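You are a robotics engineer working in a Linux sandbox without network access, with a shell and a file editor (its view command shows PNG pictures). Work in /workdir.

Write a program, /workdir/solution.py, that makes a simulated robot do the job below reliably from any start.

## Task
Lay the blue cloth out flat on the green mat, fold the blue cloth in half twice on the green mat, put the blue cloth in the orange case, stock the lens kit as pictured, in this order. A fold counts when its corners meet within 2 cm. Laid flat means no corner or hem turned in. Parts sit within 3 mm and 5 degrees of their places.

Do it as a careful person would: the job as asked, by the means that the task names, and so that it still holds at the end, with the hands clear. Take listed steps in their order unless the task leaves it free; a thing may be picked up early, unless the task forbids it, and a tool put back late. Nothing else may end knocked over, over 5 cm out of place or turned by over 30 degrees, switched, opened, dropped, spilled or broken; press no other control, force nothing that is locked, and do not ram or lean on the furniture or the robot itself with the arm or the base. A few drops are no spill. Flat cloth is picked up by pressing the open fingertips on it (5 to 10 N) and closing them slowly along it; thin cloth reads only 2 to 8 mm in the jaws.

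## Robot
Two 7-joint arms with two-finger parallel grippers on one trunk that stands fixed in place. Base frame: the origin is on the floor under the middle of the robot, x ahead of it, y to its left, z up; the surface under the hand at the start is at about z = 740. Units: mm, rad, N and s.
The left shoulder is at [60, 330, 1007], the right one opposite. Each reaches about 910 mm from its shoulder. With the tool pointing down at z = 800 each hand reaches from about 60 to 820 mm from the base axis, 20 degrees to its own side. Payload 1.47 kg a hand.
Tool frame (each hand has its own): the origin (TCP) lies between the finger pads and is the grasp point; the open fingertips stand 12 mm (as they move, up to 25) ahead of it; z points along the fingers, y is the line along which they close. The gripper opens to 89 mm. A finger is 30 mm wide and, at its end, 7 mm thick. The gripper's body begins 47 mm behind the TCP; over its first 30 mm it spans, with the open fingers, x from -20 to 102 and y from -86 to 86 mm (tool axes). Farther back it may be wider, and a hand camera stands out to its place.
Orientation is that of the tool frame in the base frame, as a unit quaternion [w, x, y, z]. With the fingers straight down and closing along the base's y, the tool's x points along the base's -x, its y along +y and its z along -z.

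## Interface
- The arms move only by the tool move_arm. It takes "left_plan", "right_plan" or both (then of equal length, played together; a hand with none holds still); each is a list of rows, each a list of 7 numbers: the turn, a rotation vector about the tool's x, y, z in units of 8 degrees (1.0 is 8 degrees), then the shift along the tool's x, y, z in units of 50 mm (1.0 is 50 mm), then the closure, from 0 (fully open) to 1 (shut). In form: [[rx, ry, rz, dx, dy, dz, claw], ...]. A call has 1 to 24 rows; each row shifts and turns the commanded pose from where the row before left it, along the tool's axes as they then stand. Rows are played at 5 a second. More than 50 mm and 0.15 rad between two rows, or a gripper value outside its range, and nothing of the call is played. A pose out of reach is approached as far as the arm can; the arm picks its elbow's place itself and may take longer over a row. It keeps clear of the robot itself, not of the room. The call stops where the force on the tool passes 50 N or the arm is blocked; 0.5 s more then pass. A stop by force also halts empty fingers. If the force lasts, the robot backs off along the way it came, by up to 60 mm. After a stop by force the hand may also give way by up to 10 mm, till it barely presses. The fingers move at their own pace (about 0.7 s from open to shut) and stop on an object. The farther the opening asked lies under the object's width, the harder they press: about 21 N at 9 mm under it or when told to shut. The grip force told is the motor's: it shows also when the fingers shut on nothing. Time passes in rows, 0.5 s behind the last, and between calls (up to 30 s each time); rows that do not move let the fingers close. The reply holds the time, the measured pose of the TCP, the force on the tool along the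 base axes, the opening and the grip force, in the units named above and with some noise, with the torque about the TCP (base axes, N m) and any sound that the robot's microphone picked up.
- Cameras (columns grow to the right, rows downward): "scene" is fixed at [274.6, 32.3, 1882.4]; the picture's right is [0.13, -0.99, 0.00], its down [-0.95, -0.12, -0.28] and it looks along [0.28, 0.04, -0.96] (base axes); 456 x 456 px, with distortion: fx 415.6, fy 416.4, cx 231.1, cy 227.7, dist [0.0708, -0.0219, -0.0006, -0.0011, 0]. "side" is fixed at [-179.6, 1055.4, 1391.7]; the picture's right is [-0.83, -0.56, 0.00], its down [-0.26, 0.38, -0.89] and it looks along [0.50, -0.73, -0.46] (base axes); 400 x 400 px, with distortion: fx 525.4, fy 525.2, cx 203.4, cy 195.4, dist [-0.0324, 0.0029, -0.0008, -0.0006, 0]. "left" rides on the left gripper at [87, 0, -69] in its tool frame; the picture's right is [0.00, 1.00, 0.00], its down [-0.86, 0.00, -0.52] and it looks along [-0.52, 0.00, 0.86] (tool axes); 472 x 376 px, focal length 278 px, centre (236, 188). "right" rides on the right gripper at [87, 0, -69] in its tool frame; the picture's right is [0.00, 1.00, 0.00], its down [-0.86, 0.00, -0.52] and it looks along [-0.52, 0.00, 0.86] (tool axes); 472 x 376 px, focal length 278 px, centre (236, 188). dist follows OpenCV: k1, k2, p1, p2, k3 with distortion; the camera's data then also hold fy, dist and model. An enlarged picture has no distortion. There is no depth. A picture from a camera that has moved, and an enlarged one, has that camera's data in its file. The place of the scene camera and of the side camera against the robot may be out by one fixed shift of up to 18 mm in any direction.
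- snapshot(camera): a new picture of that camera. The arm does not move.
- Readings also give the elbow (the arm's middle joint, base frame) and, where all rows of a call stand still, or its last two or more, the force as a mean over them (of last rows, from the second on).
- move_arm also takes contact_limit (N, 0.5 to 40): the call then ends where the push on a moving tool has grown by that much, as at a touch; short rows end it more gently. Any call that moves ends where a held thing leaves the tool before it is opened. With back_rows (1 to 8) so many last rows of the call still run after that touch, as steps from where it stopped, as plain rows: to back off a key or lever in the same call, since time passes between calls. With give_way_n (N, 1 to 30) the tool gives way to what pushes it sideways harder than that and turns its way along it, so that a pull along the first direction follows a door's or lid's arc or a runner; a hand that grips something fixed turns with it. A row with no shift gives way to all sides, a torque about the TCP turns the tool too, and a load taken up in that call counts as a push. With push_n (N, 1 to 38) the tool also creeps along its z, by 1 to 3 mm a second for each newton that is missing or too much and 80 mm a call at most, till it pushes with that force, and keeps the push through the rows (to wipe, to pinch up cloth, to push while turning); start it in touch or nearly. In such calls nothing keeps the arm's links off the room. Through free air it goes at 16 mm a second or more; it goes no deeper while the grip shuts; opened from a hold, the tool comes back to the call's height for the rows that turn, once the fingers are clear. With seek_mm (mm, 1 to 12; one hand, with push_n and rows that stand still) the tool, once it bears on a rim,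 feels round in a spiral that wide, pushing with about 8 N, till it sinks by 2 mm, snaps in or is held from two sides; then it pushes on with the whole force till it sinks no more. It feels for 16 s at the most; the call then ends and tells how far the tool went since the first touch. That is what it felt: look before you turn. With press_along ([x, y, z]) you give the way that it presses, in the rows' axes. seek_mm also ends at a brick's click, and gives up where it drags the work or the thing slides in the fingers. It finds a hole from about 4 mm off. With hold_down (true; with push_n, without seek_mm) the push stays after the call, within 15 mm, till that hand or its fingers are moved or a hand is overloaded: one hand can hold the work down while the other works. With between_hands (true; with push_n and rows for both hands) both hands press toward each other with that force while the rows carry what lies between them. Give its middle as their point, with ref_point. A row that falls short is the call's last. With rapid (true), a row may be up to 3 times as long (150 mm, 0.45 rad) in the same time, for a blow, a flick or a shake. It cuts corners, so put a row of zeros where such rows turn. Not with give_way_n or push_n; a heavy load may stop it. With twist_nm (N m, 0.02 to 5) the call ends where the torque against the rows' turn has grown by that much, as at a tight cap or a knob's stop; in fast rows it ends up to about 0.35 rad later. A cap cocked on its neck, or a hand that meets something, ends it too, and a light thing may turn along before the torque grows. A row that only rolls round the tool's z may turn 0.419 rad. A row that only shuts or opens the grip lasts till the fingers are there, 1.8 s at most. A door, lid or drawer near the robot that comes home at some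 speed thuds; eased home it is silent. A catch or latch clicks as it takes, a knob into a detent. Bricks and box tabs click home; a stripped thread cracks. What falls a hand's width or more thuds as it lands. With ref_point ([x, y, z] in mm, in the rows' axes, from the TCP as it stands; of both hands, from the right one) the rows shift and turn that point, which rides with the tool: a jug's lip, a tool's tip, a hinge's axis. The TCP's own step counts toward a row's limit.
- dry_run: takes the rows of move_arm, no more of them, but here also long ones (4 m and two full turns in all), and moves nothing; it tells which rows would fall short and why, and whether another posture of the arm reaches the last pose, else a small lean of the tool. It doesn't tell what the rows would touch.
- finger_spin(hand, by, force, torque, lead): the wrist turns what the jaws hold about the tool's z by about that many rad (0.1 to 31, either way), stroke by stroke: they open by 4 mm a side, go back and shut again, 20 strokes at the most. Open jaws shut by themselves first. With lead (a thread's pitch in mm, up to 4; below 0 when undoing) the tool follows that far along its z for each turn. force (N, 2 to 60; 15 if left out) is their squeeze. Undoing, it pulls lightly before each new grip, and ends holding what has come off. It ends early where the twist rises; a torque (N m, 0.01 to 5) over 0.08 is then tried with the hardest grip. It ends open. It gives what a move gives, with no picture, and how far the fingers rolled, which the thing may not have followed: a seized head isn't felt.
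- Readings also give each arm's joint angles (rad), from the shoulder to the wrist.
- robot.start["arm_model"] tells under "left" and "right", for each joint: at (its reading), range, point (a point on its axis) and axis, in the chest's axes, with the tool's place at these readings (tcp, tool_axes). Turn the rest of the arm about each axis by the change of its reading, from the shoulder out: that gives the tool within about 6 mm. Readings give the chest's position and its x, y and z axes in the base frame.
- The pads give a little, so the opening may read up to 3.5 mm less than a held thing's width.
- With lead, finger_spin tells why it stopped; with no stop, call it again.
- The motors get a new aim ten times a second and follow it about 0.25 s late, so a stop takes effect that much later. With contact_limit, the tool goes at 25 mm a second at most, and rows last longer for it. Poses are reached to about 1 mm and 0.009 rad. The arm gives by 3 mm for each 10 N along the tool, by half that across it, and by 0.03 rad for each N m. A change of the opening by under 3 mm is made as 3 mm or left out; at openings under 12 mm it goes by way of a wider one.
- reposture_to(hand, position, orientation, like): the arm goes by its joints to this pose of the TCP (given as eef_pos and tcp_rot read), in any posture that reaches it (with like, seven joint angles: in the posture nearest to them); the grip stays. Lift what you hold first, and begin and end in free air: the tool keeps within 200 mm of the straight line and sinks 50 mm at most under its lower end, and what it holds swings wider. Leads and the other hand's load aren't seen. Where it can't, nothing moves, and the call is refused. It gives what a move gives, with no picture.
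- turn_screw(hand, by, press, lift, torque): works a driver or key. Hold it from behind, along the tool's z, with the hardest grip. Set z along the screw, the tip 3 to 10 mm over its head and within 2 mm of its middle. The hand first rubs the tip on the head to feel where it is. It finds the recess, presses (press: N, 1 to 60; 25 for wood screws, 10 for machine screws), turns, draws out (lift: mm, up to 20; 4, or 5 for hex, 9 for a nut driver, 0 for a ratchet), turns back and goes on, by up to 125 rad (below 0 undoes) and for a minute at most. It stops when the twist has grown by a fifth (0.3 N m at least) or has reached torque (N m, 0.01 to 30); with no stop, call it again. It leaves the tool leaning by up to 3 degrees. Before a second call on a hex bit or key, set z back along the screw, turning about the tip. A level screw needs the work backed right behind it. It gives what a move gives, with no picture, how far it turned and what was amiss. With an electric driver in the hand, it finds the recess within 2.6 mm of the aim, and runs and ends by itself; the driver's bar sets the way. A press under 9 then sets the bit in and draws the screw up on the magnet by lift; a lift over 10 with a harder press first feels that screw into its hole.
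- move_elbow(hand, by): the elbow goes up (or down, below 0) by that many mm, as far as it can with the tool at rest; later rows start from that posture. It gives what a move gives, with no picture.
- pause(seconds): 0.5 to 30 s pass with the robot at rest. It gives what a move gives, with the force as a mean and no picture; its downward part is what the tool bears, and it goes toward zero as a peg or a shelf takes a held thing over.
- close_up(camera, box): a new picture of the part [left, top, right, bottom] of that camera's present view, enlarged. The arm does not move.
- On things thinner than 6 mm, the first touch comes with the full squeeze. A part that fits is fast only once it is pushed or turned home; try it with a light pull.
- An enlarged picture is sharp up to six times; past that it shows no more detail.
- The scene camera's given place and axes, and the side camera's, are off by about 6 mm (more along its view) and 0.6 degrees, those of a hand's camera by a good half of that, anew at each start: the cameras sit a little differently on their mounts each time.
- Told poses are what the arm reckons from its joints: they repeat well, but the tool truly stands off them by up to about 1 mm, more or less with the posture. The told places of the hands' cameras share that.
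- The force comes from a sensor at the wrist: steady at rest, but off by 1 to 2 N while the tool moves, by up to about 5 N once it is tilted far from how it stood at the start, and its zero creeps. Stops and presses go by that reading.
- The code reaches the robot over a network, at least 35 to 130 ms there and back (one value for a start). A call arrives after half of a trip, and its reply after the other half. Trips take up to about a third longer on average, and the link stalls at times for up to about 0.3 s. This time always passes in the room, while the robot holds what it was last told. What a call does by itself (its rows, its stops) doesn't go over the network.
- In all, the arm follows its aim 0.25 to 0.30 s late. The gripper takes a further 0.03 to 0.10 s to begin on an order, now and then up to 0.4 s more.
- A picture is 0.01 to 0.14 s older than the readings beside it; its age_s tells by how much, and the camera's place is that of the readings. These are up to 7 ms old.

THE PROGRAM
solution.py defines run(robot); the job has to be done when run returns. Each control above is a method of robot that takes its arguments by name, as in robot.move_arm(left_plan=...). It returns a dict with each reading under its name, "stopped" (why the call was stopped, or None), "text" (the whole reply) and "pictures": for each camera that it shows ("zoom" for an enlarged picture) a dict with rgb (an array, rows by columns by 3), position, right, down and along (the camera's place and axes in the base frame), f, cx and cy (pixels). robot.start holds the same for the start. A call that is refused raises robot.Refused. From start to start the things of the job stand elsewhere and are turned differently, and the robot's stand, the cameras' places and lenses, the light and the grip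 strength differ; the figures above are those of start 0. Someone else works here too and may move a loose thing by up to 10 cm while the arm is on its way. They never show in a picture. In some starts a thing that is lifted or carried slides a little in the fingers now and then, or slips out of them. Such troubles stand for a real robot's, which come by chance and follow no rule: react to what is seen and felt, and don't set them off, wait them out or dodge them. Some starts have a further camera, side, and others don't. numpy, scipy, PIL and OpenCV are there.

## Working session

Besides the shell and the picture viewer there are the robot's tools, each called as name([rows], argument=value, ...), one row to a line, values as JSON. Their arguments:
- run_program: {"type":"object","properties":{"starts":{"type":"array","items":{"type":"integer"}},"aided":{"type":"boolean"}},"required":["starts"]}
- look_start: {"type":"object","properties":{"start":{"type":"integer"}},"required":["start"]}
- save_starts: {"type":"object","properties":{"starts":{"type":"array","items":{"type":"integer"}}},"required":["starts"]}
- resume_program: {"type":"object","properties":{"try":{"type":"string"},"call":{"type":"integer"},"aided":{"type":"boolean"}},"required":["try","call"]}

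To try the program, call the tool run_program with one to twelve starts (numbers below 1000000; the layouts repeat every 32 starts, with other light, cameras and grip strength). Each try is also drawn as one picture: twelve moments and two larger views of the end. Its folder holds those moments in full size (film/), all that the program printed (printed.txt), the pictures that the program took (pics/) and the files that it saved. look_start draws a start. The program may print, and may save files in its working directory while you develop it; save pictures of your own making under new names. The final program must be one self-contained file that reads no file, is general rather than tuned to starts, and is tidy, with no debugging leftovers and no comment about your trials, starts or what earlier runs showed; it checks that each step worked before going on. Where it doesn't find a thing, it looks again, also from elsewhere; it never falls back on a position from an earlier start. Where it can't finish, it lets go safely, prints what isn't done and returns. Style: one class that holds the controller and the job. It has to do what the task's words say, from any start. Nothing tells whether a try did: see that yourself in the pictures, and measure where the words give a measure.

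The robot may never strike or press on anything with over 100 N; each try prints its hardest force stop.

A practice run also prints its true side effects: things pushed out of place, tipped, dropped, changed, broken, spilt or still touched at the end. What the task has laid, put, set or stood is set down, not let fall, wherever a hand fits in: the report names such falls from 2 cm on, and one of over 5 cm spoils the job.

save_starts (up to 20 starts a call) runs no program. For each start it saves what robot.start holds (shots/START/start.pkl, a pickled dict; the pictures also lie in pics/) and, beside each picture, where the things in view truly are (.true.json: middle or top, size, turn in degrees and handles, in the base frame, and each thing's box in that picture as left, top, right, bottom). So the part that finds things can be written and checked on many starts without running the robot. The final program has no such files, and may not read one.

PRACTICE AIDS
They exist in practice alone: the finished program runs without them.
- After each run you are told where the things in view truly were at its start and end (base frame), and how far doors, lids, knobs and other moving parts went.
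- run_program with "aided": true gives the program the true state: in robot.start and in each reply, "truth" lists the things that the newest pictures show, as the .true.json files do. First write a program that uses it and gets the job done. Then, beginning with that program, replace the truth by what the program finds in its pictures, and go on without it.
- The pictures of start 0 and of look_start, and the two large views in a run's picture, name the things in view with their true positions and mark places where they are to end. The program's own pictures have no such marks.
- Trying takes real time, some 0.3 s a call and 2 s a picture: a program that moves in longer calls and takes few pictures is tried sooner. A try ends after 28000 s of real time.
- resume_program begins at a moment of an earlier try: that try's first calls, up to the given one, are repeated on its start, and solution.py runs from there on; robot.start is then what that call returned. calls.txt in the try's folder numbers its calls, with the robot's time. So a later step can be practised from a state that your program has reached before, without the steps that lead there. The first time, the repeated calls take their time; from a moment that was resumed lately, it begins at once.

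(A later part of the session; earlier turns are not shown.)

```bash
cd /workdir && cat src/h_cloth.py
```

```text
    # ------------------------------------------------------------------------------ holding cloth

    def look_at_cloth(self):
        """The whole cloth as seen from above. It is sought first where it was left."""
        places = [self.cloth_place, self.work.centre, self.case.centre, self.work.at(0, 250), self.case.centre - [200, 0]]
        for _ in range(7):
            place = places.pop(0)
            hand, other = HANDS if place[1] > max(self.case.centre[1] + 110, -150) else HANDS[::-1]
            self.park(other)
            try:
                cloth = self.see_cloth(self.look_down(hand, place, 580, self.work.angle), place, 330)
            except Trouble:
                places.append(place)
                continue
            self.cloth_place = cloth.box().mean(0)
            if not cloth.cut_off or dist(place, self.cloth_place) < 20:
                return cloth
            places.insert(0, self.cloth_place)
        raise Trouble("the cloth is not to be seen")

    def cloth_below(self, hand):
        """The cloth as a hovering hand sees it round its fingertips."""
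        return self.see_cloth(self.picture(hand), tip_of(self.pose(hand)), 220)

    def holds_cloth(self, hand):
        return 0.7 < self.width(hand) < 30 and self.opening[hand] == 0

    def check_hold(self, *hands):
        for hand in hands:
            if not self.holds_cloth(hand):
                raise Trouble(f"the {hand} hand does not hold the cloth")

    def touch_down(self, clear, poses):
        """Bring the fingertips down at these poses till they touch, from that height on gently."""
        self.move(**{hand: self.way_to(hand, lifted(pose, clear)) for hand, pose in poses.items()})
        for hand, pose in poses.items():
            if not self.feel(hand, lifted(pose, -14), 2.5):
                raise Trouble("the fingers did not meet the table")

    def pinch(self, span=PINCH_SPAN, clear=20.0, drift=(0, 0), **poses):
        """Press the open fingertips on the cloth at these poses and gather it between them, drifting meanwhile."""
        self.opening.update({hand: span for hand in poses})
        self.touch_down(clear, poses)
        for _ in range(3):
            if max(tip_of(self.pose(hand))[2] for hand in poses) > TABLE + 5:
                self.play({hand: [self.row(hand)] * 3 for hand in poses}, push_n=7)
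        rows = {hand: [self.row(hand)] * 2 for hand in poses}
        for opening in np.linspace(span, 0, 10)[1:]:
            for hand in poses:
                self.opening[hand] = opening
                rows[hand].append(self.row(hand, shift=[*drift, 0] @ self.axes(hand) / 9))
        self.play({hand: rows[hand] + [self.row(hand)] * 2 for hand in poses}, push_n=7)
        for _ in range(2):
            if max(map(self.width, poses)) > 14:
                self.play({hand: [self.row(hand)] * 3 for hand in poses}, push_n=7)
        self.move(step=15, **{hand: self.raised(hand, 25) for hand in poses})
        self.check_hold(*poses)

    def can_pinch(self, point):
        """Whether the fingers have level ground round a point: on the mat, or on the floor of the case."""
        return point[0] > self.front + 28 and (self.case.outside(point, *CASE_HALF) > 38 or self.compartment().outside(point, 58, 58) < 0)

    def least_tilts(self, span):
        """How much the hands have to lean apart with their fingertips that far from each other."""
        return {hand: tilt * (span < self.CLOSE) for hand, tilt in self.LEAN_APART.items()}

    def edge_pose(self, hand, point, along, inward, least_tilt):
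        """The pose for a pinch that makes a tuck along the hem, just beyond a point of it."""
        point = point + 18 * along + (self.HEM + self.PINCH_SPAN / 2) * inward
        yaw = nearest(bearing(along), self.work.angle + 90, 180)
        tilt, margin = self.lean_for(hand, yaw, point)
        if margin < 8 or not self.can_pinch(point):
            raise Trouble(f"the hem is out of the {hand} hand's reach")
        return tip_pose(point, 0, yaw, max(tilt, least_tilt, key=abs))

    def carry(self, frame, sides, stations, step):
        """Take the hands abreast through stations (ahead, height, roll) of a place."""
        def poses(hand, tilt):
            return [tip_pose(frame.at(ahead, sides[hand]), height, frame.angle + 90, tilt, roll) for ahead, height, roll in stations]

        tilts = self.least_tilts(sides["left"] - sides["right"])
        tilts["right"] = max(np.arange(np.clip(self.pose("right")[4], tilts["right"], 40), 41, 2),
                             key=lambda tilt: min(20, *(reach_margin("right", pose) for pose in poses("right", tilt))))
        self.move(step=step, **{hand: [within_reach(hand, pose) for pose in poses(hand, tilts[hand])] for hand in HANDS})
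        self.check_hold(*sides)

    def hang(self, stations):
        """Lift the cloth by both hands and draw it taut between them; tell where they then are."""
        right, span = -122, dist(*(tip_of(self.pose(hand)) for hand in HANDS))
        self.carry(self.work, {"right": right, "left": right + max(span - 30, 175)}, stations, 30)
        pose = self.pose("left")
        pose[:2] += (right + 400 - self.work.local(tip_of(pose))[1]) * self.work.left
        self.feel("left", pose, 2.5)
        self.check_hold(*HANDS)
        return {"right": right, "left": self.work.local(tip_of(self.pose("left")))[1] - 5}

    def shake(self):
        """Flap the hanging cloth, so that what clings to it falls free."""
        swings = [35, 35, -35, -35, 35, 35, -35, -35, 0, 0, 0]
        self.play({hand: [self.row(hand, shift=[*swing * self.work.ahead, 0] @ self.axes(hand)) for swing in swings] for hand in HANDS})
        self.check_hold(*HANDS)

    def lay_away(self):
        """Hang the cloth and lay it down away from the robot, so that its free edge lies near."""
        sides = self.hang([(-90, 300, 0), (-245, 300, 0)])
        self.note("span", sides["left"] - sides["right"], self.width("left"), self.width("right"))
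        self.shake()
        self.carry(self.work, sides, [(-245, 280, 0), (-100, 210, 0), (125, 10, 0)], 25)
        self.free_side = NEAR

    def lay_toward(self):
        """Hang the cloth and lay it down toward the robot, so that its free edge lies far."""
        sides = self.hang([(-40, 280, -15), (130, 280, -35)])
        self.carry(self.work, sides, [(130, 255, -35), (40, 215, -35), (-110, 70, -20), (-165, 35, 0)], 20)
        self.opening.update({hand: FULL_OPENING for hand in HANDS})
        self.move(step=10, **{hand: self.pose(hand) - [*(30 * self.work.ahead), 0, 0, 0, 0] for hand in HANDS})
        self.free_side = FAR

    def slide(self, strokes_by_hand, least_tilt=0):
        """Press the shut fingertips on the cloth and slide its top layer; a stroke is a point, a shift and a yaw."""
        poses = {hand: tip_pose(point, 0, yaw, max(self.lean_for(hand, yaw, point, point + shift)[0], least_tilt, key=abs))
                 for hand, (point, shift, yaw) in strokes_by_hand.items()}
        self.opening.update({hand: 0 for hand in poses})
        self.touch_down(25, poses)
        steps = int(max(np.linalg.norm(shift) for _, shift, _ in strokes_by_hand.values()) / 9) + 2
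        self.play({hand: [self.row(hand)] * 2 + [self.row(hand, shift=[*shift / steps, 0] @ self.axes(hand))] * steps + [self.row(hand)]
                   for hand, (_, shift, _) in strokes_by_hand.items()}, push_n=3)
        self.move(**{hand: self.raised(hand, 130) for hand in poses})

    def drag(self, cloth, side):
        """Slide the spread cloth by two corners; this pulls out ridges and tucks behind them."""
        work = self.work
        length = np.clip(CLOTH_SIDE / 2 - np.max(work.local(cloth.outline)[:, 0] * side), 65, 140)
        outwards = {hand: side * work.ahead + left * work.left for hand, left in SIDE.items()}
        points = {hand: cloth.farthest(outward) - 20 * outward for hand, outward in outwards.items()}
        if side == NEAR:
            length = min(length, min(point[0] for point in points.values()) - self.front - 12)
        if length > 25:
            self.slide({hand: (points[hand], length * (side * work.ahead + 0.04 * left * work.left), work.angle + 90)
                        for hand, left in SIDE.items()})

    def stretch(self, cloth):
        """Slide the corner that lies worst, and the one opposite, out to where they belong."""
        tips, square = cloth.flat_corners(self.work.angle)
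        worst = np.argmax(np.linalg.norm(square - tips, axis=1))
        pair, strokes_by_hand = sorted([worst, (worst + 2) % 4], key=lambda index: -square[index] @ self.work.left), {}
        for hand, index in zip(HANDS, pair):
            outward = unit(square[index] - square.mean(0))
            yaw = nearest(bearing(outward) + 90, azimuth(hand, tips[index]), 180)
            strokes_by_hand[hand] = tips[index] - 16 * outward, square[index] - tips[index] + 3 * outward, yaw
        self.slide(strokes_by_hand)

    def rub(self, point, shift):
        """Slide one point of the spread cloth with the hand on that side."""
        hand, other = HANDS if self.work.local(point)[1] > -20 else HANDS[::-1]
        self.park(other)
        self.slide({hand: (point, shift, nearest(bearing(shift) + 90, azimuth(hand, point), 180))})

    def smooth(self, cloth, stubborn):
        """Pull the spread cloth flatter at its worst place.

        What is curled under there, or is `stubborn`, is first unrolled by pressing on it and rubbing toward the middle.
        """
        tips, square = cloth.flat_corners(self.work.angle)
        tip, corner = max(zip(tips, square), key=lambda pair: dist(*pair))
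        hem, outward = cloth.worst_hem(square)
        edge = cloth.along_outline(hem)[0]
        if dist(edge, hem) > dist(tip, corner) and dist(tip, corner) < 12:
            self.note("hem", dist(edge, hem))
            if stubborn:
                self.rub(edge - 8 * outward, -45 * outward)
                edge = self.look_at_cloth().along_outline(edge - 30 * outward)[0]
            return self.rub(edge - 14 * outward, ((hem - edge) @ outward + 2) * outward)
        outward = unit(corner - square.mean(0))
        if dist(tip, corner) > 9 and (stubborn or cloth.breadth(tip, outward) > 33):
            self.note("untuck", cloth.breadth(tip, outward))
            self.rub(corner - ((corner - tip) @ outward + 12) * outward, -55 * outward)
            cloth = self.look_at_cloth()
        self.stretch(cloth)

    def slip_off(self, *hands):
        """Open the leaning fingers a little and draw them back off the cloth."""
        self.set_jaws(**{hand: 24 for hand in hands})
        self.move(step=15, **{hand: self.pose(hand) - [*45 * self.axes(hand)[:, 2], 0, 0, 0] for hand in hands})

    def put_cloth_down(self):
        """Lay whatever the hands hold of the cloth on the mat, let go, and lift the hands clear."""
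        work, holding = self.work, [hand for hand in HANDS if self.holds_cloth(hand)]
        crowded = self.state.get("stopped") or "other arm" in self.state.get("text", "")
        if any(tip_of(self.pose(hand))[2] > TABLE + 45 for hand in holding):
            hand, other = HANDS if "left" in holding else HANDS[::-1]
            self.set_jaws(**{other: FULL_OPENING})
            self.step_aside(other)
            self.park(other)
            stations = [(-130, 400), (-110, 280), (70, 20)]
            self.move(step=30, **{hand: [self.raised(hand, 350)] + [self.reaching(hand, work.at(ahead, 0), height, work.angle + 45)
                                                                    for ahead, height in stations]})
            self.cloth_place, holding = work.centre, [hand]
        if holding:
            self.set_jaws(**{hand: self.PINCH_SPAN + 15 for hand in holding})
        if crowded:
            self.step_aside("right")
        low = [hand for hand in HANDS if tip_of(self.pose(hand))[2] < TABLE + 120]
        if low:
            self.move(**{hand: self.raised(hand, 130) for hand in low})
        self.opening.update({hand: FULL_OPENING for hand in HANDS})

    # ------------------------------------------------------------------------------ laying flat

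    def take_anywhere(self, hand, cloth):
        """Lift the cloth, by its likeliest corner if the hand can get at that."""
        grips = [(corner.doubt, corner.point + np.clip(corner.clean - 18, 34, 46) * corner.inward, corner.inward)
                 for corner in cloth.corners]
        grips += [(20 + depth / 10, point + depth * inward, inward)
                  for depth in (30, 60) for point, inward in map(cloth.along_outline, cloth.outline[::45])]
        for doubt, point, inward in sorted(grips, key=lambda grip: grip[0] + self.chance.uniform(0, 1)):
            yaw = nearest(bearing(inward) + 90, azimuth(hand, point) + 30 * SIDE[hand], 180)
            tilt, margin = self.lean_for(hand, yaw, point)
            if margin > 10 and self.can_pinch(point):
                self.note("doubt", doubt)
                self.pinch(clear=60, **{hand: tip_pose(point, 0, yaw, tilt)})
                return self.move(step=35, **{hand: self.raised(hand, 110)})
        raise Trouble("the cloth is out of reach")

    def draw_out(self, cloth):
        """Hang the cloth from the left hand and lay it out in a line. What hung lowest, a corner, trails last."""
        work = self.work
        self.park("right")
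        self.take_anywhere("left", cloth)
        stations = [(-80, -40, 310, 0), (-120, -175, 435, 0), (-115, -165, 400, 0), (60, 235, 25, -10)]
        way = [within_reach("left", tip_pose(work.at(ahead, side), height, work.angle + 60, tilt))
               for ahead, side, height, tilt in stations]
        self.move(step=35, left=way[:2])
        self.check_hold("left")
        self.move(step=25, left=way[2:])
        self.check_hold("left")

    def take_tail(self, cloth, tip):
        """Pinch the drawn out cloth with the right hand, close to its trailing tip."""
        points, depths = cloth.inner_points()
        away, yaw = np.linalg.norm(points - tip, axis=1), self.work.angle + 66
        for point in points[np.argsort(away + 9 * np.maximum(away - 52, 0) - 4 * np.minimum(depths, 30))[:200]]:
            tilt, margin = self.lean_for("right", yaw, point) if self.can_pinch(point) else (0, 0)
            if margin > 10:
                return self.pinch(clear=35, right=tip_pose(point, 0, yaw, max(tilt, 25)))
        raise Trouble("the cloth is out of reach")

    def look_beside_hold(self):
        """The cloth that lies spread out from the right hand, as the left camera sees it."""
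        return self.see_cloth(self.look_down("left", self.work.at(-20, 40), 520, self.work.angle), self.work.centre, 300)

    def take_apex(self, cloth):
        """Pinch the corner that hung lowest with the left hand. Two corners lie there, so the upper one is first slid away."""
        held = tip_of(self.pose("right"))[:2]

        def apex(cloth):
            points = cloth.outline[np.linalg.norm(cloth.outline - held, axis=1) > 185]
            if not len(points):
                raise Trouble("the cloth is too bunched for both hands")
            return points[np.argmin(self.work.local(points) @ [1, -0.15])]

        tip = apex(cloth)
        point = tip + 68 * unit(cloth.outline[gaps(cloth.outline, [tip]) < 110].mean(0) - tip)
        goal = held + max(dist(point, held), 185) * heading(bearing(point - held) - 30)
        self.slide({"left": (point, goal - point, self.work.angle + 100)}, -12)
        tip = apex(self.look_beside_hold())
        along = heading(np.clip(bearing(held - tip) - self.work.angle, -65, -40) + self.work.angle)
        self.pinch(clear=30, left=self.edge_pose("left", tip + 6 * along, along, perp(along), -10))

    def unfurl(self, cloth):
        """Take what hangs lowest with one hand after the other, till they hold neighbouring corners and the cloth falls open."""
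        work = self.work
        self.draw_out(cloth)
        held = tip_of(self.pose("left"))[:2]
        cloth = self.see_cloth(self.look_from("right", work.at(-90, -110), 360, work.at(-50, -10)), work.at(-40, 0), 250)
        tip = max(cloth.outline, key=lambda point: dist(point, held))
        self.note("length", dist(tip, held), self.width("left"))
        if dist(tip, held) < 240:
            self.cloth_place = (tip + held) / 2
            return
        self.take_tail(cloth, tip)
        for regrips_left in (2, 1, 0):
            self.lay_away()
            self.set_jaws(left=self.PINCH_SPAN + 15)
            cloth = self.look_beside_hold()
            self.note("area", cloth.area / 900)
            if cloth.is_spread() or cloth.free_hem(work.angle, NEAR):
                self.put_cloth_down()
                return self.lay_anew(self.look_at_cloth())
            if not regrips_left or self.width("right") > self.BUNCHED or cloth.area < 0.24 * CLOTH_SIDE ** 2:
                return
            self.take_apex(cloth)

    def lay_anew(self, cloth):
        """Take the cloth by the corners of its free edge, lay it down from the other side and pull it smooth."""
        side = self.free_side
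        corners = cloth.free_hem(self.work.angle, side) or cloth.side_corners(cloth.frame(self.work.angle), side)
        along, tilts = unit(corners["left"] - corners["right"]), self.least_tilts(dist(*corners.values()) - 36)
        self.pinch(**{hand: self.edge_pose(hand, corners[hand], -left * along, side * perp(along), tilts[hand])
                      for hand, left in SIDE.items()})
        (self.lay_toward if side == NEAR else self.lay_away)()
        self.put_cloth_down()
        cloth = self.look_at_cloth()
        if cloth.is_spread():
            self.drag(cloth, self.free_side)

    def open_cloth(self, cloth, afresh):
        """One go at opening the cloth further; `afresh` rules out the grips that only improve on how it lies."""
        work, stretches = self.work, self.stretches
        self.cloth_place, self.stretches = work.centre, 0
        if self.case.outside(cloth.centre, *CASE_HALF) < 20:
            self.park("left")
            self.take_anywhere("right", cloth)
        elif afresh or not (cloth.is_spread() or cloth.free_hem(work.angle, self.free_side)):
            self.unfurl(cloth)
        elif cloth.is_spread() and cloth.outline[:, 0].min() < self.front + 5:
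            self.drag(cloth, FAR)
        elif cloth.area > 0.8 * CLOTH_SIDE ** 2 and stretches < 6 and dist(cloth.centre, work.centre) < 90 and self.lies_on_mat(cloth):
            self.stretches = stretches + 1
            self.smooth(cloth, stubborn=stretches in (2, 4))
        else:
            self.lay_anew(cloth)
```

```bash
cd /workdir && cat src/e_job.py src/f_look.py
```

```text
# ---------------------------------------------------------------------------------- the job

class Job:
    """Controls the two arms and does the job with them."""

    PARKED = {"left": np.array([400.0, 480.0, 1060.0, 20.0, 0.0, 0.0]), "right": np.array([380.0, -330.0, 1060.0, 20.0, 0.0, 0.0])}
    EASY_POSTURE = [0.0, -0.3, 0.0, 2.0, 0.0, 1.4, 0.0]
    PINCH_SPAN = 50.0
    BUNCHED = 3.4
    BOTH_HEMS = 1.95
    HEM = 9.0
    TOE_LEAN = 33.0
    TOE_SPAN = 80.0
    SLANT = -16.0
    OVERHANG = 24.0
    BITE = 45.0
    CLOSE = 240.0
    LEAN_APART = {"left": -8.0, "right": 22.0}

    def __init__(self, robot):
        self.robot = robot
        self.state = robot.start
        self.opening = {hand: FULL_OPENING for hand in HANDS}
        self.cameras, self.parts = {}, {}
        self.front = self.right_edge = self.left_edge = self.obstacles = None
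        self.case = self.work = self.brink = self.cloth_place = self.spine_side = None
        self.free_side = NEAR
        self.stretches = 0
        self.chance = np.random.default_rng(0)

    # ------------------------------------------------------------------------------ moving

    def act(self, control, **arguments):
        reply = getattr(self.robot, control)(**arguments)
        if "left_eef_pos" in reply:
            self.state = reply
        return reply

    def tell(self, text):
        print(text)

    def note(self, *things):
        pass

    def axes(self, hand):
        return Rotation.from_quat(np.roll(self.state[hand + "_tcp_rot"], -1)).as_matrix()

    def pose(self, hand):
        position, (yaw, tilt, roll) = self.state[hand + "_eef_pos"], tool_angles(self.axes(hand))
        return np.array([*position, nearest(yaw, azimuth(hand, position)), tilt, roll])

    def width(self, hand):
        return self.state[hand + "_width"]

    def row(self, hand, turn=(0, 0, 0), shift=(0, 0, 0)):
        closure = np.clip(1 - self.opening[hand] / FULL_OPENING, 0, 1)
        return [*map(float, np.divide(turn, np.radians(8))), *map(float, np.divide(shift, 50)), float(closure)]

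    def play(self, rows, **options):
        """Play the hands' rows together; tell why they were stopped, if they were."""
        for first in range(0, len(next(iter(rows.values()))), 24):
            plans = {hand + "_plan": rows[hand][first:first + 24] for hand in rows}
            stopped = self.act("move_arm", **plans, **options)["stopped"]
            if stopped:
                return stopped
        return None

    def travel(self, ways, step, **options):
        """Take the hands along straight lines through their lists of poses."""
        here = {hand: self.pose(hand) for hand in ways}
        last = {hand: (here[hand][:3], self.axes(hand)) for hand in ways}
        rows = {hand: [] for hand in ways}
        for goals in zip(*ways.values()):
            legs = {hand: goal - here[hand] for hand, goal in zip(ways, goals)}
            count = int(max(max(np.linalg.norm(leg[:3]) / step, np.linalg.norm(leg[3:]) / 7.5) for leg in legs.values())) + 1
            for hand, leg in legs.items():
                for pose in here[hand] + np.outer(np.arange(1, count + 1) / count, leg):
                    (position, axes), new_axes = last[hand], tool_axes(*pose[3:])
                    turn = Rotation.from_matrix(axes.T @ new_axes).as_rotvec()
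                    rows[hand].append(self.row(hand, turn, axes.T @ (pose[:3] - position)))
                    last[hand] = pose[:3], new_axes
                here[hand] = here[hand] + leg
        return self.play(rows, **options)

    def move(self, step=45.0, within=15.0, **ways):
        """Move through free air, and make sure that the hands arrive."""
        ways = {hand: np.atleast_2d(way) for hand, way in ways.items()}
        stopped = self.travel(ways, step)
        if stopped:
            raise Trouble(stopped)
        for hand, way in ways.items():
            if np.linalg.norm(self.pose(hand)[:3] - way[-1, :3]) > within:
                raise Trouble(f"the {hand} hand did not get to {way[-1, :3].round()}")

    def feel(self, hand, pose, force, step=10.0):
        """Move toward a pose until something pushes back; tell whether something did."""
        return self.travel({hand: [pose]}, step, contact_limit=force) is not None

    def raised(self, hand, height):
        """The hand's pose with its fingertips at least that high above the table."""
        return self.above(hand, self.pose(hand), height)

    @staticmethod
    def above(hand, pose, height):
        """A pose raised to at least that height, and leant outward if the reach asks for it."""
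        return within_reach(hand, lifted(pose, max(TABLE + height - tip_of(pose)[2], 0)))

    def way_to(self, hand, pose, height=130.0):
        """Up, across and down to a pose."""
        return [self.raised(hand, height), self.above(hand, pose, height), pose]

    def set_jaws(self, **openings):
        self.opening.update(openings)
        self.play({hand: [self.row(hand)] for hand in openings})

    def step_aside(self, hand):
        """Take a hand up and a little to its own side, as far as it gets."""
        self.travel({hand: [self.pose(hand) + [0, 40 * SIDE[hand], 40, 0, 0, 0]]}, 20)

    def wound_up(self, hand):
        """Whether the arm has worked its way into a posture in which a shoulder joint nears its end."""
        return np.abs(self.state[hand + "_joint angles"])[[0, 2]].max() > 1.8

    def park(self, *hands):
        for hand in hands:
            try:
                if dist(self.pose(hand), self.PARKED[hand]) > 20:
                    self.move(**{hand: self.way_to(hand, self.PARKED[hand])})
            except Trouble:
                self.take_easy_posture(hand)
            if self.wound_up(hand):
                self.take_easy_posture(hand)

    def take_easy_posture(self, hand):
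        """Park an arm in a posture that leaves every joint room to move."""
        pose = self.PARKED[hand]
        orientation = np.roll(Rotation.from_matrix(tool_axes(*pose[3:])).as_quat(), 1)
        self.act("reposture_to", hand=hand, position=pose[:3].tolist(), orientation=orientation.tolist(),
                 like=self.EASY_POSTURE)

    @staticmethod
    def lean_for(hand, yaw, *points, height=0.0):
        """The least tilt with which the hand reaches all these points, and the reach left over."""
        margins = {tilt: min(reach_margin(hand, tip_pose(point, height, yaw, tilt)) for point in points)
                   for tilt in (0, 10, 15, 20, 25, 30, 35, 40, -10, -15, -20)}
        tilt = next((tilt for tilt in margins if margins[tilt] >= 25), max(margins, key=margins.get))
        return tilt, margins[tilt]

    def reaching(self, hand, point, height, yaw):
        """The pose for the fingertips above a point, leaning as much as the reach asks for."""
        return tip_pose(point, height, yaw, self.lean_for(hand, yaw, point, height=height)[0])

    # ------------------------------------------------------------------------------ looking

    def calibrate(self, hand):
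        """Find how a hand's camera sits and how it sees colours."""
        for x, y in ((560, 200), (520, 80), (600, 280), (500, 260)):
            self.move(**{hand: self.way_to(hand, tip_pose((x, SIDE[hand] * y), 230, 0, 45))})
            picture = self.shoot(hand)
            self.cameras[hand] = find_mount(picture), find_green(picture)
            if all(found is not None for found in self.cameras[hand]):
                return self.park(hand)
        raise Trouble(f"the {hand} camera does not show the fingers and the mat")

    def shoot(self, hand, box=None):
        """A picture from a hand's camera, or a part of it enlarged, once the arm has come to rest."""
        self.act("pause", seconds=0.5)
        if box is None:
            return self.act("snapshot", camera=hand)["pictures"][hand]
        return self.act("close_up", camera=hand, box=[int(v) for v in box])["pictures"]["zoom"]

    def picture(self, hand, box=None):
        return View(self.shoot(hand, box), *self.cameras[hand])

    def zoom(self, hand, point, height):
        """An enlarged picture of a point that high above the table."""
        lens = self.robot.start["pictures"][hand]
        half, size = np.array([75, 60]), np.array(lens["rgb"].shape[1::-1])
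        ray = (([*point, TABLE + height] - self.pose(hand)[:3]) @ self.axes(hand) - CAMERA_IN_TOOL) @ CAMERA_AXES
        middle = np.clip(size / 2 + lens["f"] * ray[:2] / ray[2], half, size - half)
        return self.picture(hand, [*(middle - half), *(middle + half)])

    def look_down(self, hand, point, height, yaw):
        """A picture of the table round a point, from above it or from as near as the arm gets."""
        self.opening[hand] = FULL_OPENING
        if self.wound_up(hand):
            self.park(hand)
        back = unit(SHOULDER[hand][:2] - point)
        for retreat in range(0, 400, 20):
            pose = camera_pose(point + retreat * back, height, yaw, 19 + np.degrees(np.arctan2(retreat, height)))
            if reach_margin(hand, pose) > 25:
                break
        self.move(within=80, **{hand: self.way_to(hand, pose)})
        return self.picture(hand, [84, 0, 388, 242])

    def look_from(self, hand, eye, height, point):
        """A picture of a point of the table, with the hand's camera that high above `eye`."""
        self.opening[hand] = FULL_OPENING
        tilt = 22 + np.degrees(np.arctan2(dist(eye, point), height))
        self.move(**{hand: self.way_to(hand, camera_pose(eye, height, bearing(point - eye), tilt))})
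        return self.picture(hand)

    def overview(self, hand, y):
        """A picture of the table's whole depth round that y."""
        self.opening[hand] = FULL_OPENING
        self.move(within=80, **{hand: self.way_to(hand, camera_pose((440, y), 560, 0, 33))})
        return self.picture(hand)

    def search(self, name, find, sure, views=()):
        """Look over the table from one place after another till `find` is sure of a thing."""
        area = (self.front + 200, (self.right_edge + self.left_edge) / 2), (260, (self.left_edge - self.right_edge) / 2 + 80)
        finds, places = [find(view, *area) for view in views], [-230, 20, -520, -110, -370]
        while not finds or max(score for _, score in finds) < sure:
            if not places:
                raise Trouble(f"the {name} is not to be seen")
            finds.append(find(self.overview("right", places.pop(0)), *area))
        return max(finds, key=lambda found: found[1])[0]

    def search_case(self, views=()):
        self.case = self.search("case", find_case, 1.5, views)

    def search_part(self, part, views=()):
        self.parts[part] = self.search(part.name, lambda view, *area: find_part(view, part, *area), 0.98, views)

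    def survey(self):
        """Find the mat, what stands on it, and the cloth."""
        views = [self.overview("left", 330)]
        self.park("left")
        views += [self.overview("right", y) for y in (-60, -400)]
        plans = [view.plan((560, 0), (320, 760), step=2) for view in views]
        plan, green = plans[0], np.any([plan.match(GREEN) > 0.5 for plan in plans], 0)
        mat = next(iter(plan.patches(green, 100000)), None)
        if mat is None:
            raise Trouble("the mat is not to be seen")
        rows, columns = mat[mat.any(1)], mat[:, mat.any(0)]
        self.front, self.right_edge = plan.world([np.median(rows.argmax(1)), np.percentile(columns.argmax(0), 25)])
        self.left_edge = plan.world([0, len(mat) - 1 - np.percentile(columns[::-1].argmax(0), 25)])[1]
        blue = np.any([plan.match(BLUE) > 0.5 for plan in plans], 0)
        taken = cv2.morphologyEx((plan.inside(self.mat(0)) & ~green & ~blue).astype(np.uint8), cv2.MORPH_OPEN, np.ones((31, 31)))
        self.search_case(views)
        self.obstacles = np.vstack([plan.points(cv2.morphologyEx(taken, cv2.MORPH_GRADIENT, np.ones((2, 2))))[::4],
                                    border(self.case.corners(*CASE_HALF), 20)])
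        for part in PARTS:
            self.search_part(part, views)
        return self.see_cloth(views[0], (600, 270), (320, 420))

    def mat(self, margin):
        """The corners of the mat's near part, moved inward by a margin."""
        x, y = (self.front + margin, self.front + 600), (self.right_edge + margin, self.left_edge - margin)
        return np.array([(x[0], y[0]), (x[1], y[0]), (x[1], y[1]), (x[0], y[1])])

    def see_cloth(self, view, middle, half):
        plan = view.plan(middle, half)
        plan.seen &= plan.inside(self.mat(0) + [[-500, 10], [0, 10], [0, 500], [-500, 500]]) | plan.inside(self.case.corners(*CASE_HALF))
        return Cloth(plan)

    # ------------------------------------------------------------------------------ planning

    def choose_work_place(self):
        """Where on the mat the flat cloth is to lie: clear of other things, and in reach of both hands."""
        options = []
        for angle in range(-40, 1, 5):
            half = CLOTH_SIDE / 2 * np.abs(heading(angle)).sum()
            for x in self.front + half + np.array([25, 50, 75]):
                for y in np.arange(self.left_edge - half - 40, -50, -15):
                    frame = Frame(np.array([x, y]), angle)
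                    room = frame.outside(self.obstacles, CLOTH_SIDE / 2, CLOTH_SIDE / 2).min() - 45
                    if room < -30:
                        break
                    lean, reach = self.lean_for("right", angle + 90, frame.at(135, -132), frame.at(-120, -132))
                    reach = min(reach, self.lean_for("left", angle + 90, frame.at(135, 132))[1], 25)
                    score = (reach - 0.1 * lean - 0.15 * abs(angle) + min(room, 0.05 * room, 3) + 0.05 * (x - half)
                             - 0.05 * abs(y - 160) - 0.15 * max(y + 290 - self.left_edge, 0))
                    options.append((score, frame))
        if not options:
            raise Trouble("there is no room for the cloth on the mat")
        return max(options, key=lambda option: option[0])[1]

    def strip_place(self, brink):
        """The middle of the hems of the once folded cloth, which lies so that one corner overhangs the brink."""
        return Frame(brink.at(-CLOTH_SIDE / 2 * heading(self.SLANT)[1] - self.OVERHANG, 0), self.SLANT)

    def choose_brink(self):
        """The place on the table's front edge at which the cloth is folded."""
        def merit(brink):
            strip, y = self.strip_place(brink), brink.centre[1]
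            room = Frame(strip.at(CLOTH_SIDE / 4, 0), strip.angle).outside(self.obstacles, CLOTH_SIDE / 4, CLOTH_SIDE / 2).min()
            return min(room, 30) - 0.1 * abs(y - 85) - 0.2 * max(self.compartment().at(-200, 0)[1] - y, 0)

        return max((Frame(np.array([self.front - 10, y]), 0) for y in np.arange(self.left_edge - 170, 20, -10)), key=merit)

    def compartment(self):
        return Frame(self.case.at(COMPARTMENT, 0), nearest(self.case.angle, -90, 90))

    def course(self, corner):
        """The places and heights through which the fingers tow the folded cloth by a corner into the case."""
        floor = self.compartment()
        goal = Frame(floor.at(-5, 7), np.clip(bearing(floor.centre - corner.at(-150, 0)), floor.angle + 36, floor.angle + 46))
        places = trailing(Frame(corner.at(-self.BITE, 0), corner.angle), Frame(goal.at(-10, 0), goal.angle))
        course = [(place, min(25 + 12 * index, 80)) for index, place in enumerate(places)]
        return course + [(Frame(goal.at(ahead - self.BITE, 0), goal.angle), height) for ahead, height in ((75, 80), (100, 50), (116, 14))]

    def out_of_the_way(self, points, cloth):
        """How far points lie outside the room that the cloth and the hands on it will take."""
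        strip = self.strip_place(self.brink)
        course = self.course(Frame(strip.at(CLOTH_SIDE / 2, 0), strip.angle - 45))
        towed = [Frame(place.at(self.BITE - 106, 0), place.angle + 45).outside(points, 75, 75) - 33 for place, _ in course]
        return np.min([Frame(self.work.at(-170, 165), self.work.angle).outside(points, 400, 400), *towed,
                       Frame(self.brink.at(70, 175), 0).outside(points, 200, 380), gaps(points, cloth.outline) - 130], 0)
```

```bash
cd /workdir && cat src/i_fold.py; cat tools/dev.py; cat exp.py; cat tools/exp_full.py
```

```text
    # ------------------------------------------------------------------------------ folding

    def toe_pose(self, ahead, side, height):
        """The pose at the brink for the open right hand, leaning toward the table, with its lower fingertip at that place."""
        forward, up = self.TOE_SPAN / 2 * heading(self.TOE_LEAN)
        return rolled_pose(self.brink.at(ahead + forward, side), height + up, 0, self.TOE_LEAN, -90)

    def feel_brink(self):
        """Find the table's front edge with a fingertip."""
        side = 15 - CLOTH_SIDE / 2
        self.opening["right"] = self.TOE_SPAN
        self.park("left")
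        self.move(step=30, right=self.way_to("right", self.toe_pose(-35, side, -26)))
        goal = self.toe_pose(20, side, -26)
        if not self.feel("right", goal, 2.5, step=4):
            raise Trouble("the fingertip did not meet the table's edge")
        self.brink = Frame(self.brink.at(18 + self.pose("right")[0] - goal[0], 0), 0)
        self.move(step=30, right=[self.toe_pose(-25, side, height) for height in (-26, 130)])

    def clamp_overhang(self, side):
        """Slip the right hand's lower finger under the cloth that overhangs the brink, and shut the upper one on it."""
        self.opening["right"] = self.TOE_SPAN
        self.move(right=self.way_to("right", self.toe_pose(-35, side, 10)))
        self.move(step=10, right=[self.toe_pose(ahead, side, -30) for ahead in (-35, -2)])
        self.move(step=5, right=[self.toe_pose(-2, side, -5), self.toe_pose(1, side, 3)])
        rows = []
        for opening in np.linspace(self.TOE_SPAN, 0, 11)[1:]:
            self.opening["right"] = opening
            rows.append(self.row("right", shift=(0, self.TOE_SPAN / 20, 0)))
        self.play({"right": rows + [self.row("right")] * 3})
        self.note("clamp", 10 * self.width("right"))
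        if self.width("right") < self.BOTH_HEMS:
            self.opening["right"] = self.TOE_SPAN
            self.move(step=10, right=[self.toe_pose(1, side, 3), self.toe_pose(-45, side, -8)])
            raise Trouble("the fingers did not get both corners")

    def scoop(self, hand, edge, inward, depth, tilt=0):
        """Take an edge of the cloth: one finger presses that far inside it, and the other sweeps the edge up to it."""
        span = depth + 10
        yaw = nearest(bearing(inward) + 90, 0, 180)
        pose = tip_pose(edge + (depth - span / 2) * inward, 0, yaw, tilt, 4 * np.sign(heading(yaw + 90) @ inward))
        self.pinch(span, 25, span / 2 * inward, **{hand: pose})

    def fold_once(self, cloth):
        """Lift the flat cloth by its middle line, and lay it down with one end of its hems over the table's edge."""
        square, sides, poses = cloth.frame(self.work.angle), {hand: 128 * left for hand, left in SIDE.items()}, {}
        self.opening.update({hand: FULL_OPENING for hand in HANDS})
        self.move(**{hand: self.way_to(hand, self.reaching(hand, square.at(0, side), 150, square.angle + 90))
                     for hand, side in sides.items()})
        for hand, side in sides.items():
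            below = self.cloth_below(hand)
            far, near = (below.edge(square, 0, sign, side - 8 * SIDE[hand]) for sign in (FAR, NEAR))
            hem = below.edge(square, 1, SIDE[hand], 0)
            if abs(far + near) > 30 or abs(hem - side) > 40:
                raise Trouble("the cloth does not lie where it did")
            middle = (far + near) / 2 if abs(far - near - CLOTH_SIDE) < 8 else 0
            poses[hand] = self.reaching(hand, square.at(middle, hem - 22 * SIDE[hand]), 0, square.angle + 90)
        self.pinch(**poses)
        sides = {hand: left * dist(*map(tip_of, poses.values())) / 2 for hand, left in SIDE.items()}
        self.move(step=20, **{hand: self.raised(hand, 150) for hand in HANDS})
        self.carry(self.brink, sides, [(-25, 160, 0), (-25, 75, 0)], 25)
        self.carry(self.strip_place(self.brink), sides, [(60, 70, 20), (102, 52, 30), (134, 18, 32)], 15)
        self.cloth_place = self.brink.at(80, 0)
        self.slip_off(*HANDS)

    def measure_strip(self, cloth):
        """The middle of the once folded cloth's crease, and how far its ends lie from there."""
        rough = cloth.frame(self.SLANT)
        self.move(left=self.way_to("left", tip_pose(rough.at(50, 0), 150, rough.angle)))
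        below = self.cloth_below("left")
        crease = [rough.at(below.edge(rough, 0, FAR, side), side) for side in (-90, 90)]
        strip = Frame(np.mean(crease, 0), bearing(crease[1] - crease[0]) - 90)
        right, left = (below.edge(strip, 1, sign, -100) for sign in (-1, 1))
        if abs(left - right - CLOTH_SIDE) > 14 or dist(strip.at(-CLOTH_SIDE / 4, 0), rough.centre) > 25:
            raise Trouble("the cloth does not lie where it did")
        strip = Frame(strip.at(0, (left + right) / 2), strip.angle)
        return strip, (right - left) / 2, below.edge(strip, 1, -1, -25)

    def fold_again(self, cloth):
        """Take the folded cloth's right end by both its corners, and turn it over onto the left end."""
        strip, hem_end, crease_end = self.measure_strip(cloth)
        overhang, side = self.brink.local(strip.at(-CLOTH_SIDE / 2, hem_end))
        self.note(strip, hem_end, crease_end, overhang)
        if not -42 < overhang < -13:
            raise Trouble("the corner does not lie just over the table's edge")
        self.move(left=self.way_to("left", self.reaching("left", strip.at(30, -60), 190, strip.angle)))
        self.clamp_overhang(side + 9)
        tilt = self.lean_for("left", strip.angle, strip.at(-20, crease_end), strip.at(-20, -crease_end))[0]
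        self.scoop("left", strip.at(-20, crease_end), strip.left, 30, tilt)
        corner, crease = strip.local(self.brink.at(1, side + 9)), np.array([-20, crease_end + 30])
        facing = next((facing for facing in (strip.angle, 0, 10) if reach_margin(
            "right", rolled_pose(strip.at(*corner * [1, -1]), 14, facing, self.TOE_LEAN, 90)) > 20), 20)
        # The share of the way, the height, the right wrist's roll and the left hand's lean. The top half is laid
        # a little toward the hems, because towing draws it back.
        stations = [(0.02, 25, -75, 0), (0.16, 65, -40, 0), (0.32, 90, -15, 5), (0.5, 100, 0, 10),
                    (0.68, 85, 20, 20), (0.85, 55, 55, 28), (0.97, 28, 80, 30), (1.012, 14, 90, 30)]
        self.move(step=15,
                  right=[rolled_pose(strip.at(*corner * [1, 1 - 2 * share] - [4.5 * share, 0]), height, share * facing, self.TOE_LEAN, turn)
                         for share, height, turn, _ in stations],
                  left=[tip_pose(strip.at(*crease * [1, 1 - 2 * share]), height, strip.angle, tilt, -lean)
                        for share, height, _, lean in stations])
        self.check_hold(*HANDS)
        self.cloth_place, self.spine_side = strip.at(-CLOTH_SIDE / 4, CLOTH_SIDE / 4), strip.angle - 90
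        self.slip_off(*HANDS)

    def put_in_case(self, cloth):
        """Tow the folded cloth by its closed corner over the case's rim and down into its compartment.

        Pulled along that diagonal, all four layers trail alike and their corners stay together.
        """
        piece = cloth.frame(self.spine_side)

        def poses(corner, tilt):
            return [tip_pose(place.centre, height, place.angle + 90, tilt) for place, height in self.course(corner)]

        corner = Frame(piece.at(CLOTH_SIDE / 4, CLOTH_SIDE / 4), piece.angle + 45)
        tilt = next((tilt for tilt in range(0, 40, 4) if min(reach_margin("right", pose) for pose in poses(corner, tilt)) > 25), 40)
        self.park("left")
        self.move(right=self.way_to("right", tip_pose(piece.at(20, 20), 130, corner.angle + 90, tilt)))
        below = self.cloth_below("right")
        if dist(below.frame(piece.angle).centre, piece.centre) > 15:
            raise Trouble("the cloth does not lie where it did")
        corner = Frame(piece.at(below.edge(piece, 0, FAR, 40), below.edge(piece, 1, 1, 40)), corner.angle)
        self.scoop("right", corner.centre, -corner.ahead, self.BITE, tilt)
        self.move(step=16, right=poses(corner, tilt)[1:])
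        self.check_hold("right")
        self.cloth_place = self.compartment().centre
        self.slip_off("right")

    def lies_on_mat(self, cloth):
        x, y = cloth.outline.T
        return x.min() > self.front + 3 and y.max() < self.left_edge - 3 and self.case.outside(cloth.outline, *CASE_HALF).min() > 0

    def lies_in_case(self, cloth):
        return self.compartment().outside(cloth.outline, 106, 106).max() < 0

    def pack_cloth(self):
        """Look at the cloth and take it one step further, till it lies folded in the case."""
        folds, setbacks, smoothings = 0, 0, 0
        for _ in range(45):
            cloth = self.look_at_cloth()
            if folds and not cloth.is_folded(folds):
                folds = int(folds == 2 and cloth.is_folded(1))
            if folds == 2 and self.lies_in_case(cloth):
                return
            if setbacks > 1 or folds == 2 and self.case.outside(cloth.outline, *CASE_HALF).min() < 0:
                folds = 0
            try:
                if folds == 2:
                    self.put_in_case(cloth)
                elif folds == 1:
                    folds = 2
                    self.fold_again(cloth)
                elif cloth.is_flat(min(smoothings, 5)) and self.lies_on_mat(cloth) and setbacks < 2:
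                    folds = 1
                    self.fold_once(cloth)
                else:
                    smoothings += cloth.area > 0.9 * CLOTH_SIDE ** 2
                    self.open_cloth(cloth, afresh=setbacks > 1)
                setbacks = 0
            except Trouble as trouble:
                self.tell(f"Handling the cloth: {trouble}.")
                setbacks += 1
            self.put_cloth_down()
        raise Trouble("the cloth did not get folded and into the case")

    # ------------------------------------------------------------------------------ the whole job

    def prepare(self):
        """Get to know the cameras and the table, and clear the room that the cloth needs."""
        for hand in HANDS:
            self.take_easy_posture(hand)
        for hand in HANDS:
            self.calibrate(hand)
        cloth = self.survey()
        self.cloth_place, self.work, self.brink = cloth.centre, self.choose_work_place(), self.choose_brink()
        self.make_room(cloth)
        self.feel_brink()

    def run(self):
        self.prepare()
        self.pack_cloth()
        self.stock()


# ---- development harness
import time as _time
np.set_printoptions(precision=1,suppress=True,linewidth=220)
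def _rect(c,size,yaw): return Frame(np.array(c[:2],float),yaw).corners(size[0]/2,size[1]/2)
class Dev(Job):
    def __init__(s,robot):
        super().__init__(robot); s.f=open('log.txt','w'); s.T={}; s.n=0; s.shots=0; s.t0=_time.time(); s.upd(robot.start)
        if 'left_eef_pos' not in s.state: s.act('pause',seconds=.5)
        for h in HANDS:
            if s.width(h)<12: s.opening[h]=0
            elif s.width(h)<85: s.opening[h]=s.width(h)
    def upd(s,r):
        for x in r.get('truth',[]) or []: s.T[x['name']]=x
    def log(s,*a): print(*a,file=s.f,flush=True)
    def act(s,control,**k):
        r=super().act(control,**k); s.n+=1; s.upd(r)
        import sys; fr=sys._getframe(1); names=[]
        while fr and len(names)<9:
            if fr.f_code.co_name not in('<lambda>','play','travel','act','run','<module>','<listcomp>','<dictcomp>') and 'self' in fr.f_locals and isinstance(fr.f_locals['self'],Job): names.append(fr.f_code.co_name)
            fr=fr.f_back
        if control=='pause': pass
        elif 'left_eef_pos' in r:
            hs=[h for h in HANDS if h+'_plan' in k or k.get('hand')==h]
            s.log(s.n,'t%.0f'%r['time'],'<'.join(names[:3]),*['%s%s F%s w%.1f q%s'%(h[0].upper(),np.round(np.r_[tip_of(s.pose(h))-[0,0,740],s.pose(h)[3:]]).astype(int).tolist(),np.round(r[h+'_contact_force']).astype(int).tolist(),r[h+'_width'],np.round(r[h+'_joint angles'],1)[[0,1,2,4,6]].tolist()) for h in hs],(r['stopped'] or '')[:100],*__import__('re').findall(r'[^\n.]*short[^\n]{0,140}',r['text'])[:1])
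        else:
            c=[x for x in r.get('truth',[]) or [] if x['name']=='blue cloth']
            s.log(s.n,control,*([np.array(c[0]['own_corners']).astype(int).tolist(),c[0]['lies_open'],c[0]['top_z']] if c else []))
        return r
    def sink(s,part,yaw,tilt):
        t=s.T[part.name]; g=s.pose('right')[:3]+13*s.axes('right')[:,2]; c=s.T['lens kit case']; F=Frame(g[:2],yaw)
        s.log('## inhand',part.name,F.local(t['centre']),'z %.1f'%(t['foot_top_z'][0]+part.grip_height-g[2]),'tilt',t['tilt'],'hole err',F.local(s.hole(part))-F.local(Frame(np.array(c['centre'][:2]),c['yaw']).at(HOLE_ROW,part.hole)))
        n=s.n
        try: super().sink(part,yaw,tilt)
        finally: s.taps.append((s.n-n)//2); s.log('## taps',(s.n-n)//2)
    taps=[]
    story=[]
    def tell(s,t): s.log('## TELL',t); s.story.append('!')
    def note(s,*a):
        if isinstance(a[0],str): s.story.append('%s%d'%(a[0][0],a[1])+''.join('/%.0f'%x for x in a[2:]))
        s.log('## note',*[round(x,1) if isinstance(x,float) else x for x in a])
    def look_at_cloth(s):
        if s.state['time']>getattr(s,'limit',1e9): raise TimeoutError
        cl=super().look_at_cloth(); t=s.T.get('blue cloth')
        if t:
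            g=tgaps(s); b=cl.box(); s.last=(t['lies_open'],g)
            s.log('## LOOK open %.2f gaps'%t['lies_open'],g,'sides',sides(cl),'gap %.0f'%gaps(border(b,30),cl.outline).max(),'area %.2f'%(cl.area/9e4),[k for k in (1,2) if cl.is_folded(k)],'top',t['top_z']-740)
            s.story.append('%d'%(t['lies_open']*100) if g[1]>45 else '[%d]'%g[1] if g[-1]>70 else '[[%d]]'%g[-1])
            if g[1]<45:
                F=cl.frame(s.SLANT); C=np.array(t['own_corners']); s.log('## corners',np.round(np.c_[F.local(C),C[:,2]-740]).astype(int).tolist(),F,'case',s.compartment().local(F.centre))
            if g[1]<45: s.keep('fold',cl=cl.outline,truth=dict(t),pics=s.zoomed(cl) if g[-1]<70 else None)
        return cl
    def rel(s,F):
        r=rel(s,F); s.story.append(r)
        if getattr(s,'pics',0): side(s)
        return r
    def zoomed(s,cl):
        if not getattr(s,'zooms',0): return None
        out=[]; c=np.array(s.T['blue cloth']['own_corners']).mean(0); mid=cl.box().mean(0); hand='left' if mid[1]>max(s.case.centre[1]+110,-150) else 'right'
        def grab(box): p=s.shoot(hand,box); out.append(dict({k:p[k] for k in ('rgb','position','right','down','along','f','cx','cy')},cam=s.cameras[hand]))
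        def box(point,h,half):
            lens=s.robot.start['pictures'][hand]; half=np.array(half); size=np.array(lens['rgb'].shape[1::-1])
            ray=(([*point,TABLE+h]-s.pose(hand)[:3])@s.axes(hand)-CAMERA_IN_TOOL)@CAMERA_AXES; m=np.clip(size/2+lens['f']*ray[:2]/ray[2],half,size-half); return [*(m-half),*(m+half)]
        try:
            o=unit(c[:2]-mid); s.opening[hand]=89; yaw=nearest(bearing(-o),azimuth(hand,c))
            s.travel({hand:s.way_to(hand,camera_pose(mid+30*o,260,yaw,24))},45); grab(box(mid,6,(130,104))); grab(box(c[:2]-15*o,6,(50,40)))
            s.travel({hand:s.way_to(hand,camera_pose(c[:2]+60*o,190,yaw,35))},45); grab(box(c[:2]-15*o,6,(60,48)))
        except Exception as e: s.log('## zoom',repr(e))
        return out
    kept=[]
    def keep(s,name,**k):
        import pickle; s.kept.append((name,s.n,k)); pickle.dump(s.kept,open('kept.pkl','wb'))
    def save(s,name,im): s.shots+=1; cv2.imwrite('v%02d_%d_%s.jpg'%(s.shots,s.n,name),im)
    def show(s,cl,name):
        im=cl.plan.rgb[:,:,::-1].copy(); im=np.clip(im*(150/max(np.percentile(im,90),1)),0,255).astype(np.uint8)
        P=lambda p:tuple(int(round(v)) for v in cl.plan.pixels(p))
        if 'blue cloth' in s.T:
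            for t in s.T['blue cloth']['own_corners']: cv2.circle(im,P(t),6,(255,255,255),1)
        if s.work: cv2.polylines(im,[np.array([P(p) for p in s.work.corners(150,150)])],True,(90,90,90),1)
        H,W=im.shape[:2]; im=np.ascontiguousarray(im.transpose(1,0,2)[::-1,::-1])
        if 'blue cloth' in s.T: cv2.putText(im,'%.2f'%s.T['blue cloth']['lies_open'],(5,W-10),cv2.FONT_HERSHEY_SIMPLEX,1,(255,255,255),2)
        s.save(name,im)
    def true_layout(s):
        T=s.T; m=T['green mat']; M=_rect(m['top'],m['size'],m['yaw']); c=T['lens kit case']; s.case=Frame(np.array(c['centre'][:2]),c['yaw'])
        s.front,s.right_edge,s.left_edge=M[:,0].min(),M[:,1].min(),M[:,1].max()
        l=T.get('leaflet',{'centre':[m['top'][0]+205,m['top'][1]-200],'size':[420,193],'yaw':-90})
        s.obstacles=np.vstack([border(_rect(l['centre'],l['size'],l['yaw']),30),border(s.case.corners(*CASE_HALF),20)])
        s.parts={p:np.array(T[p.name]['centre'][:2]) for p in PARTS if p.name in T}
        s.work=s.choose_work_place(); s.brink=s.choose_brink(); s.log('work',s.work,s.brink)
_dev=[]
_init=Cloth.__init__
def _traced(self,*a,**k):
    _init(self,*a,**k)
    if _dev:
        import sys; _dev[0].show(self,sys._getframe(2).f_code.co_name[:12])
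Cloth.__init__=_traced
def dev(robot):
    j=Dev(robot); _dev.append(j); return j
def resumed(robot):
    j=dev(robot); j.cameras={h:(np.zeros(6),np.array([92.,120,95])) for h in HANDS}; j.act('snapshot',camera='scene'); j.true_layout()
    for h in HANDS: robot.start.setdefault('pictures',{}).setdefault(h,j.act('snapshot',camera=h)['pictures'][h])
    return j

def _story(name,letter):
    old=getattr(Job,name)
    def new(s,*a,**k):
        if hasattr(s,'story'): s.story.append(letter); s.log('## '+name)
        return old(s,*a,**k)
    setattr(Job,name,new)
for _n,_l in dict(draw_out='D',lay_away='A',lay_toward='T',drag='g',stretch='x',take_apex='P',fold_once='F',fold_again='G',put_in_case='C',take_easy_posture='e',stand='m',seat='s').items(): _story(_n,_l)
def guarded(j,f):
    try: f()
    except Exception as e:
        import traceback; j.log(traceback.format_exc()); j.story.append(repr(e))
    print(' '.join(j.story),'%.0fs'%(_time.time()-j.t0))
def verdict(j):
    j.park(*HANDS); j.act('snapshot',camera='scene'); c=j.T['lens kit case']; C=Frame(np.array(c['centre'][:2]),c['yaw'])
    R=[(np.round(C.local(j.T[p.name]['centre'])-[HOLE_ROW,p.hole]).astype(int).tolist(),int(j.T[p.name]['foot_top_z'][0]-740),j.T[p.name]['tilt']) for p in PARTS if p.name in j.T]; j.log('## parts',R)
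    j.story.append('ok%d/%d gap%d t%d'%(sum(np.hypot(*a)<3.1 and z<7 and t<5 for a,z,t in R),len(R),tgaps(j)[-1],j.state['time']))
def run(robot):
    j=dev(robot); j.zooms=1; j.limit=520
    def f(): j.prepare(); j.limit=j.state['time']+400; j.pack_cloth(); j.story.append('gap%d t%d'%(tgaps(j)[-1],j.state['time']))
    guarded(j,f)
def run(robot):
    j=dev(robot); j.zooms=1; j.limit=900
    def f(): j.run(); verdict(j)
    guarded(j,f)
```

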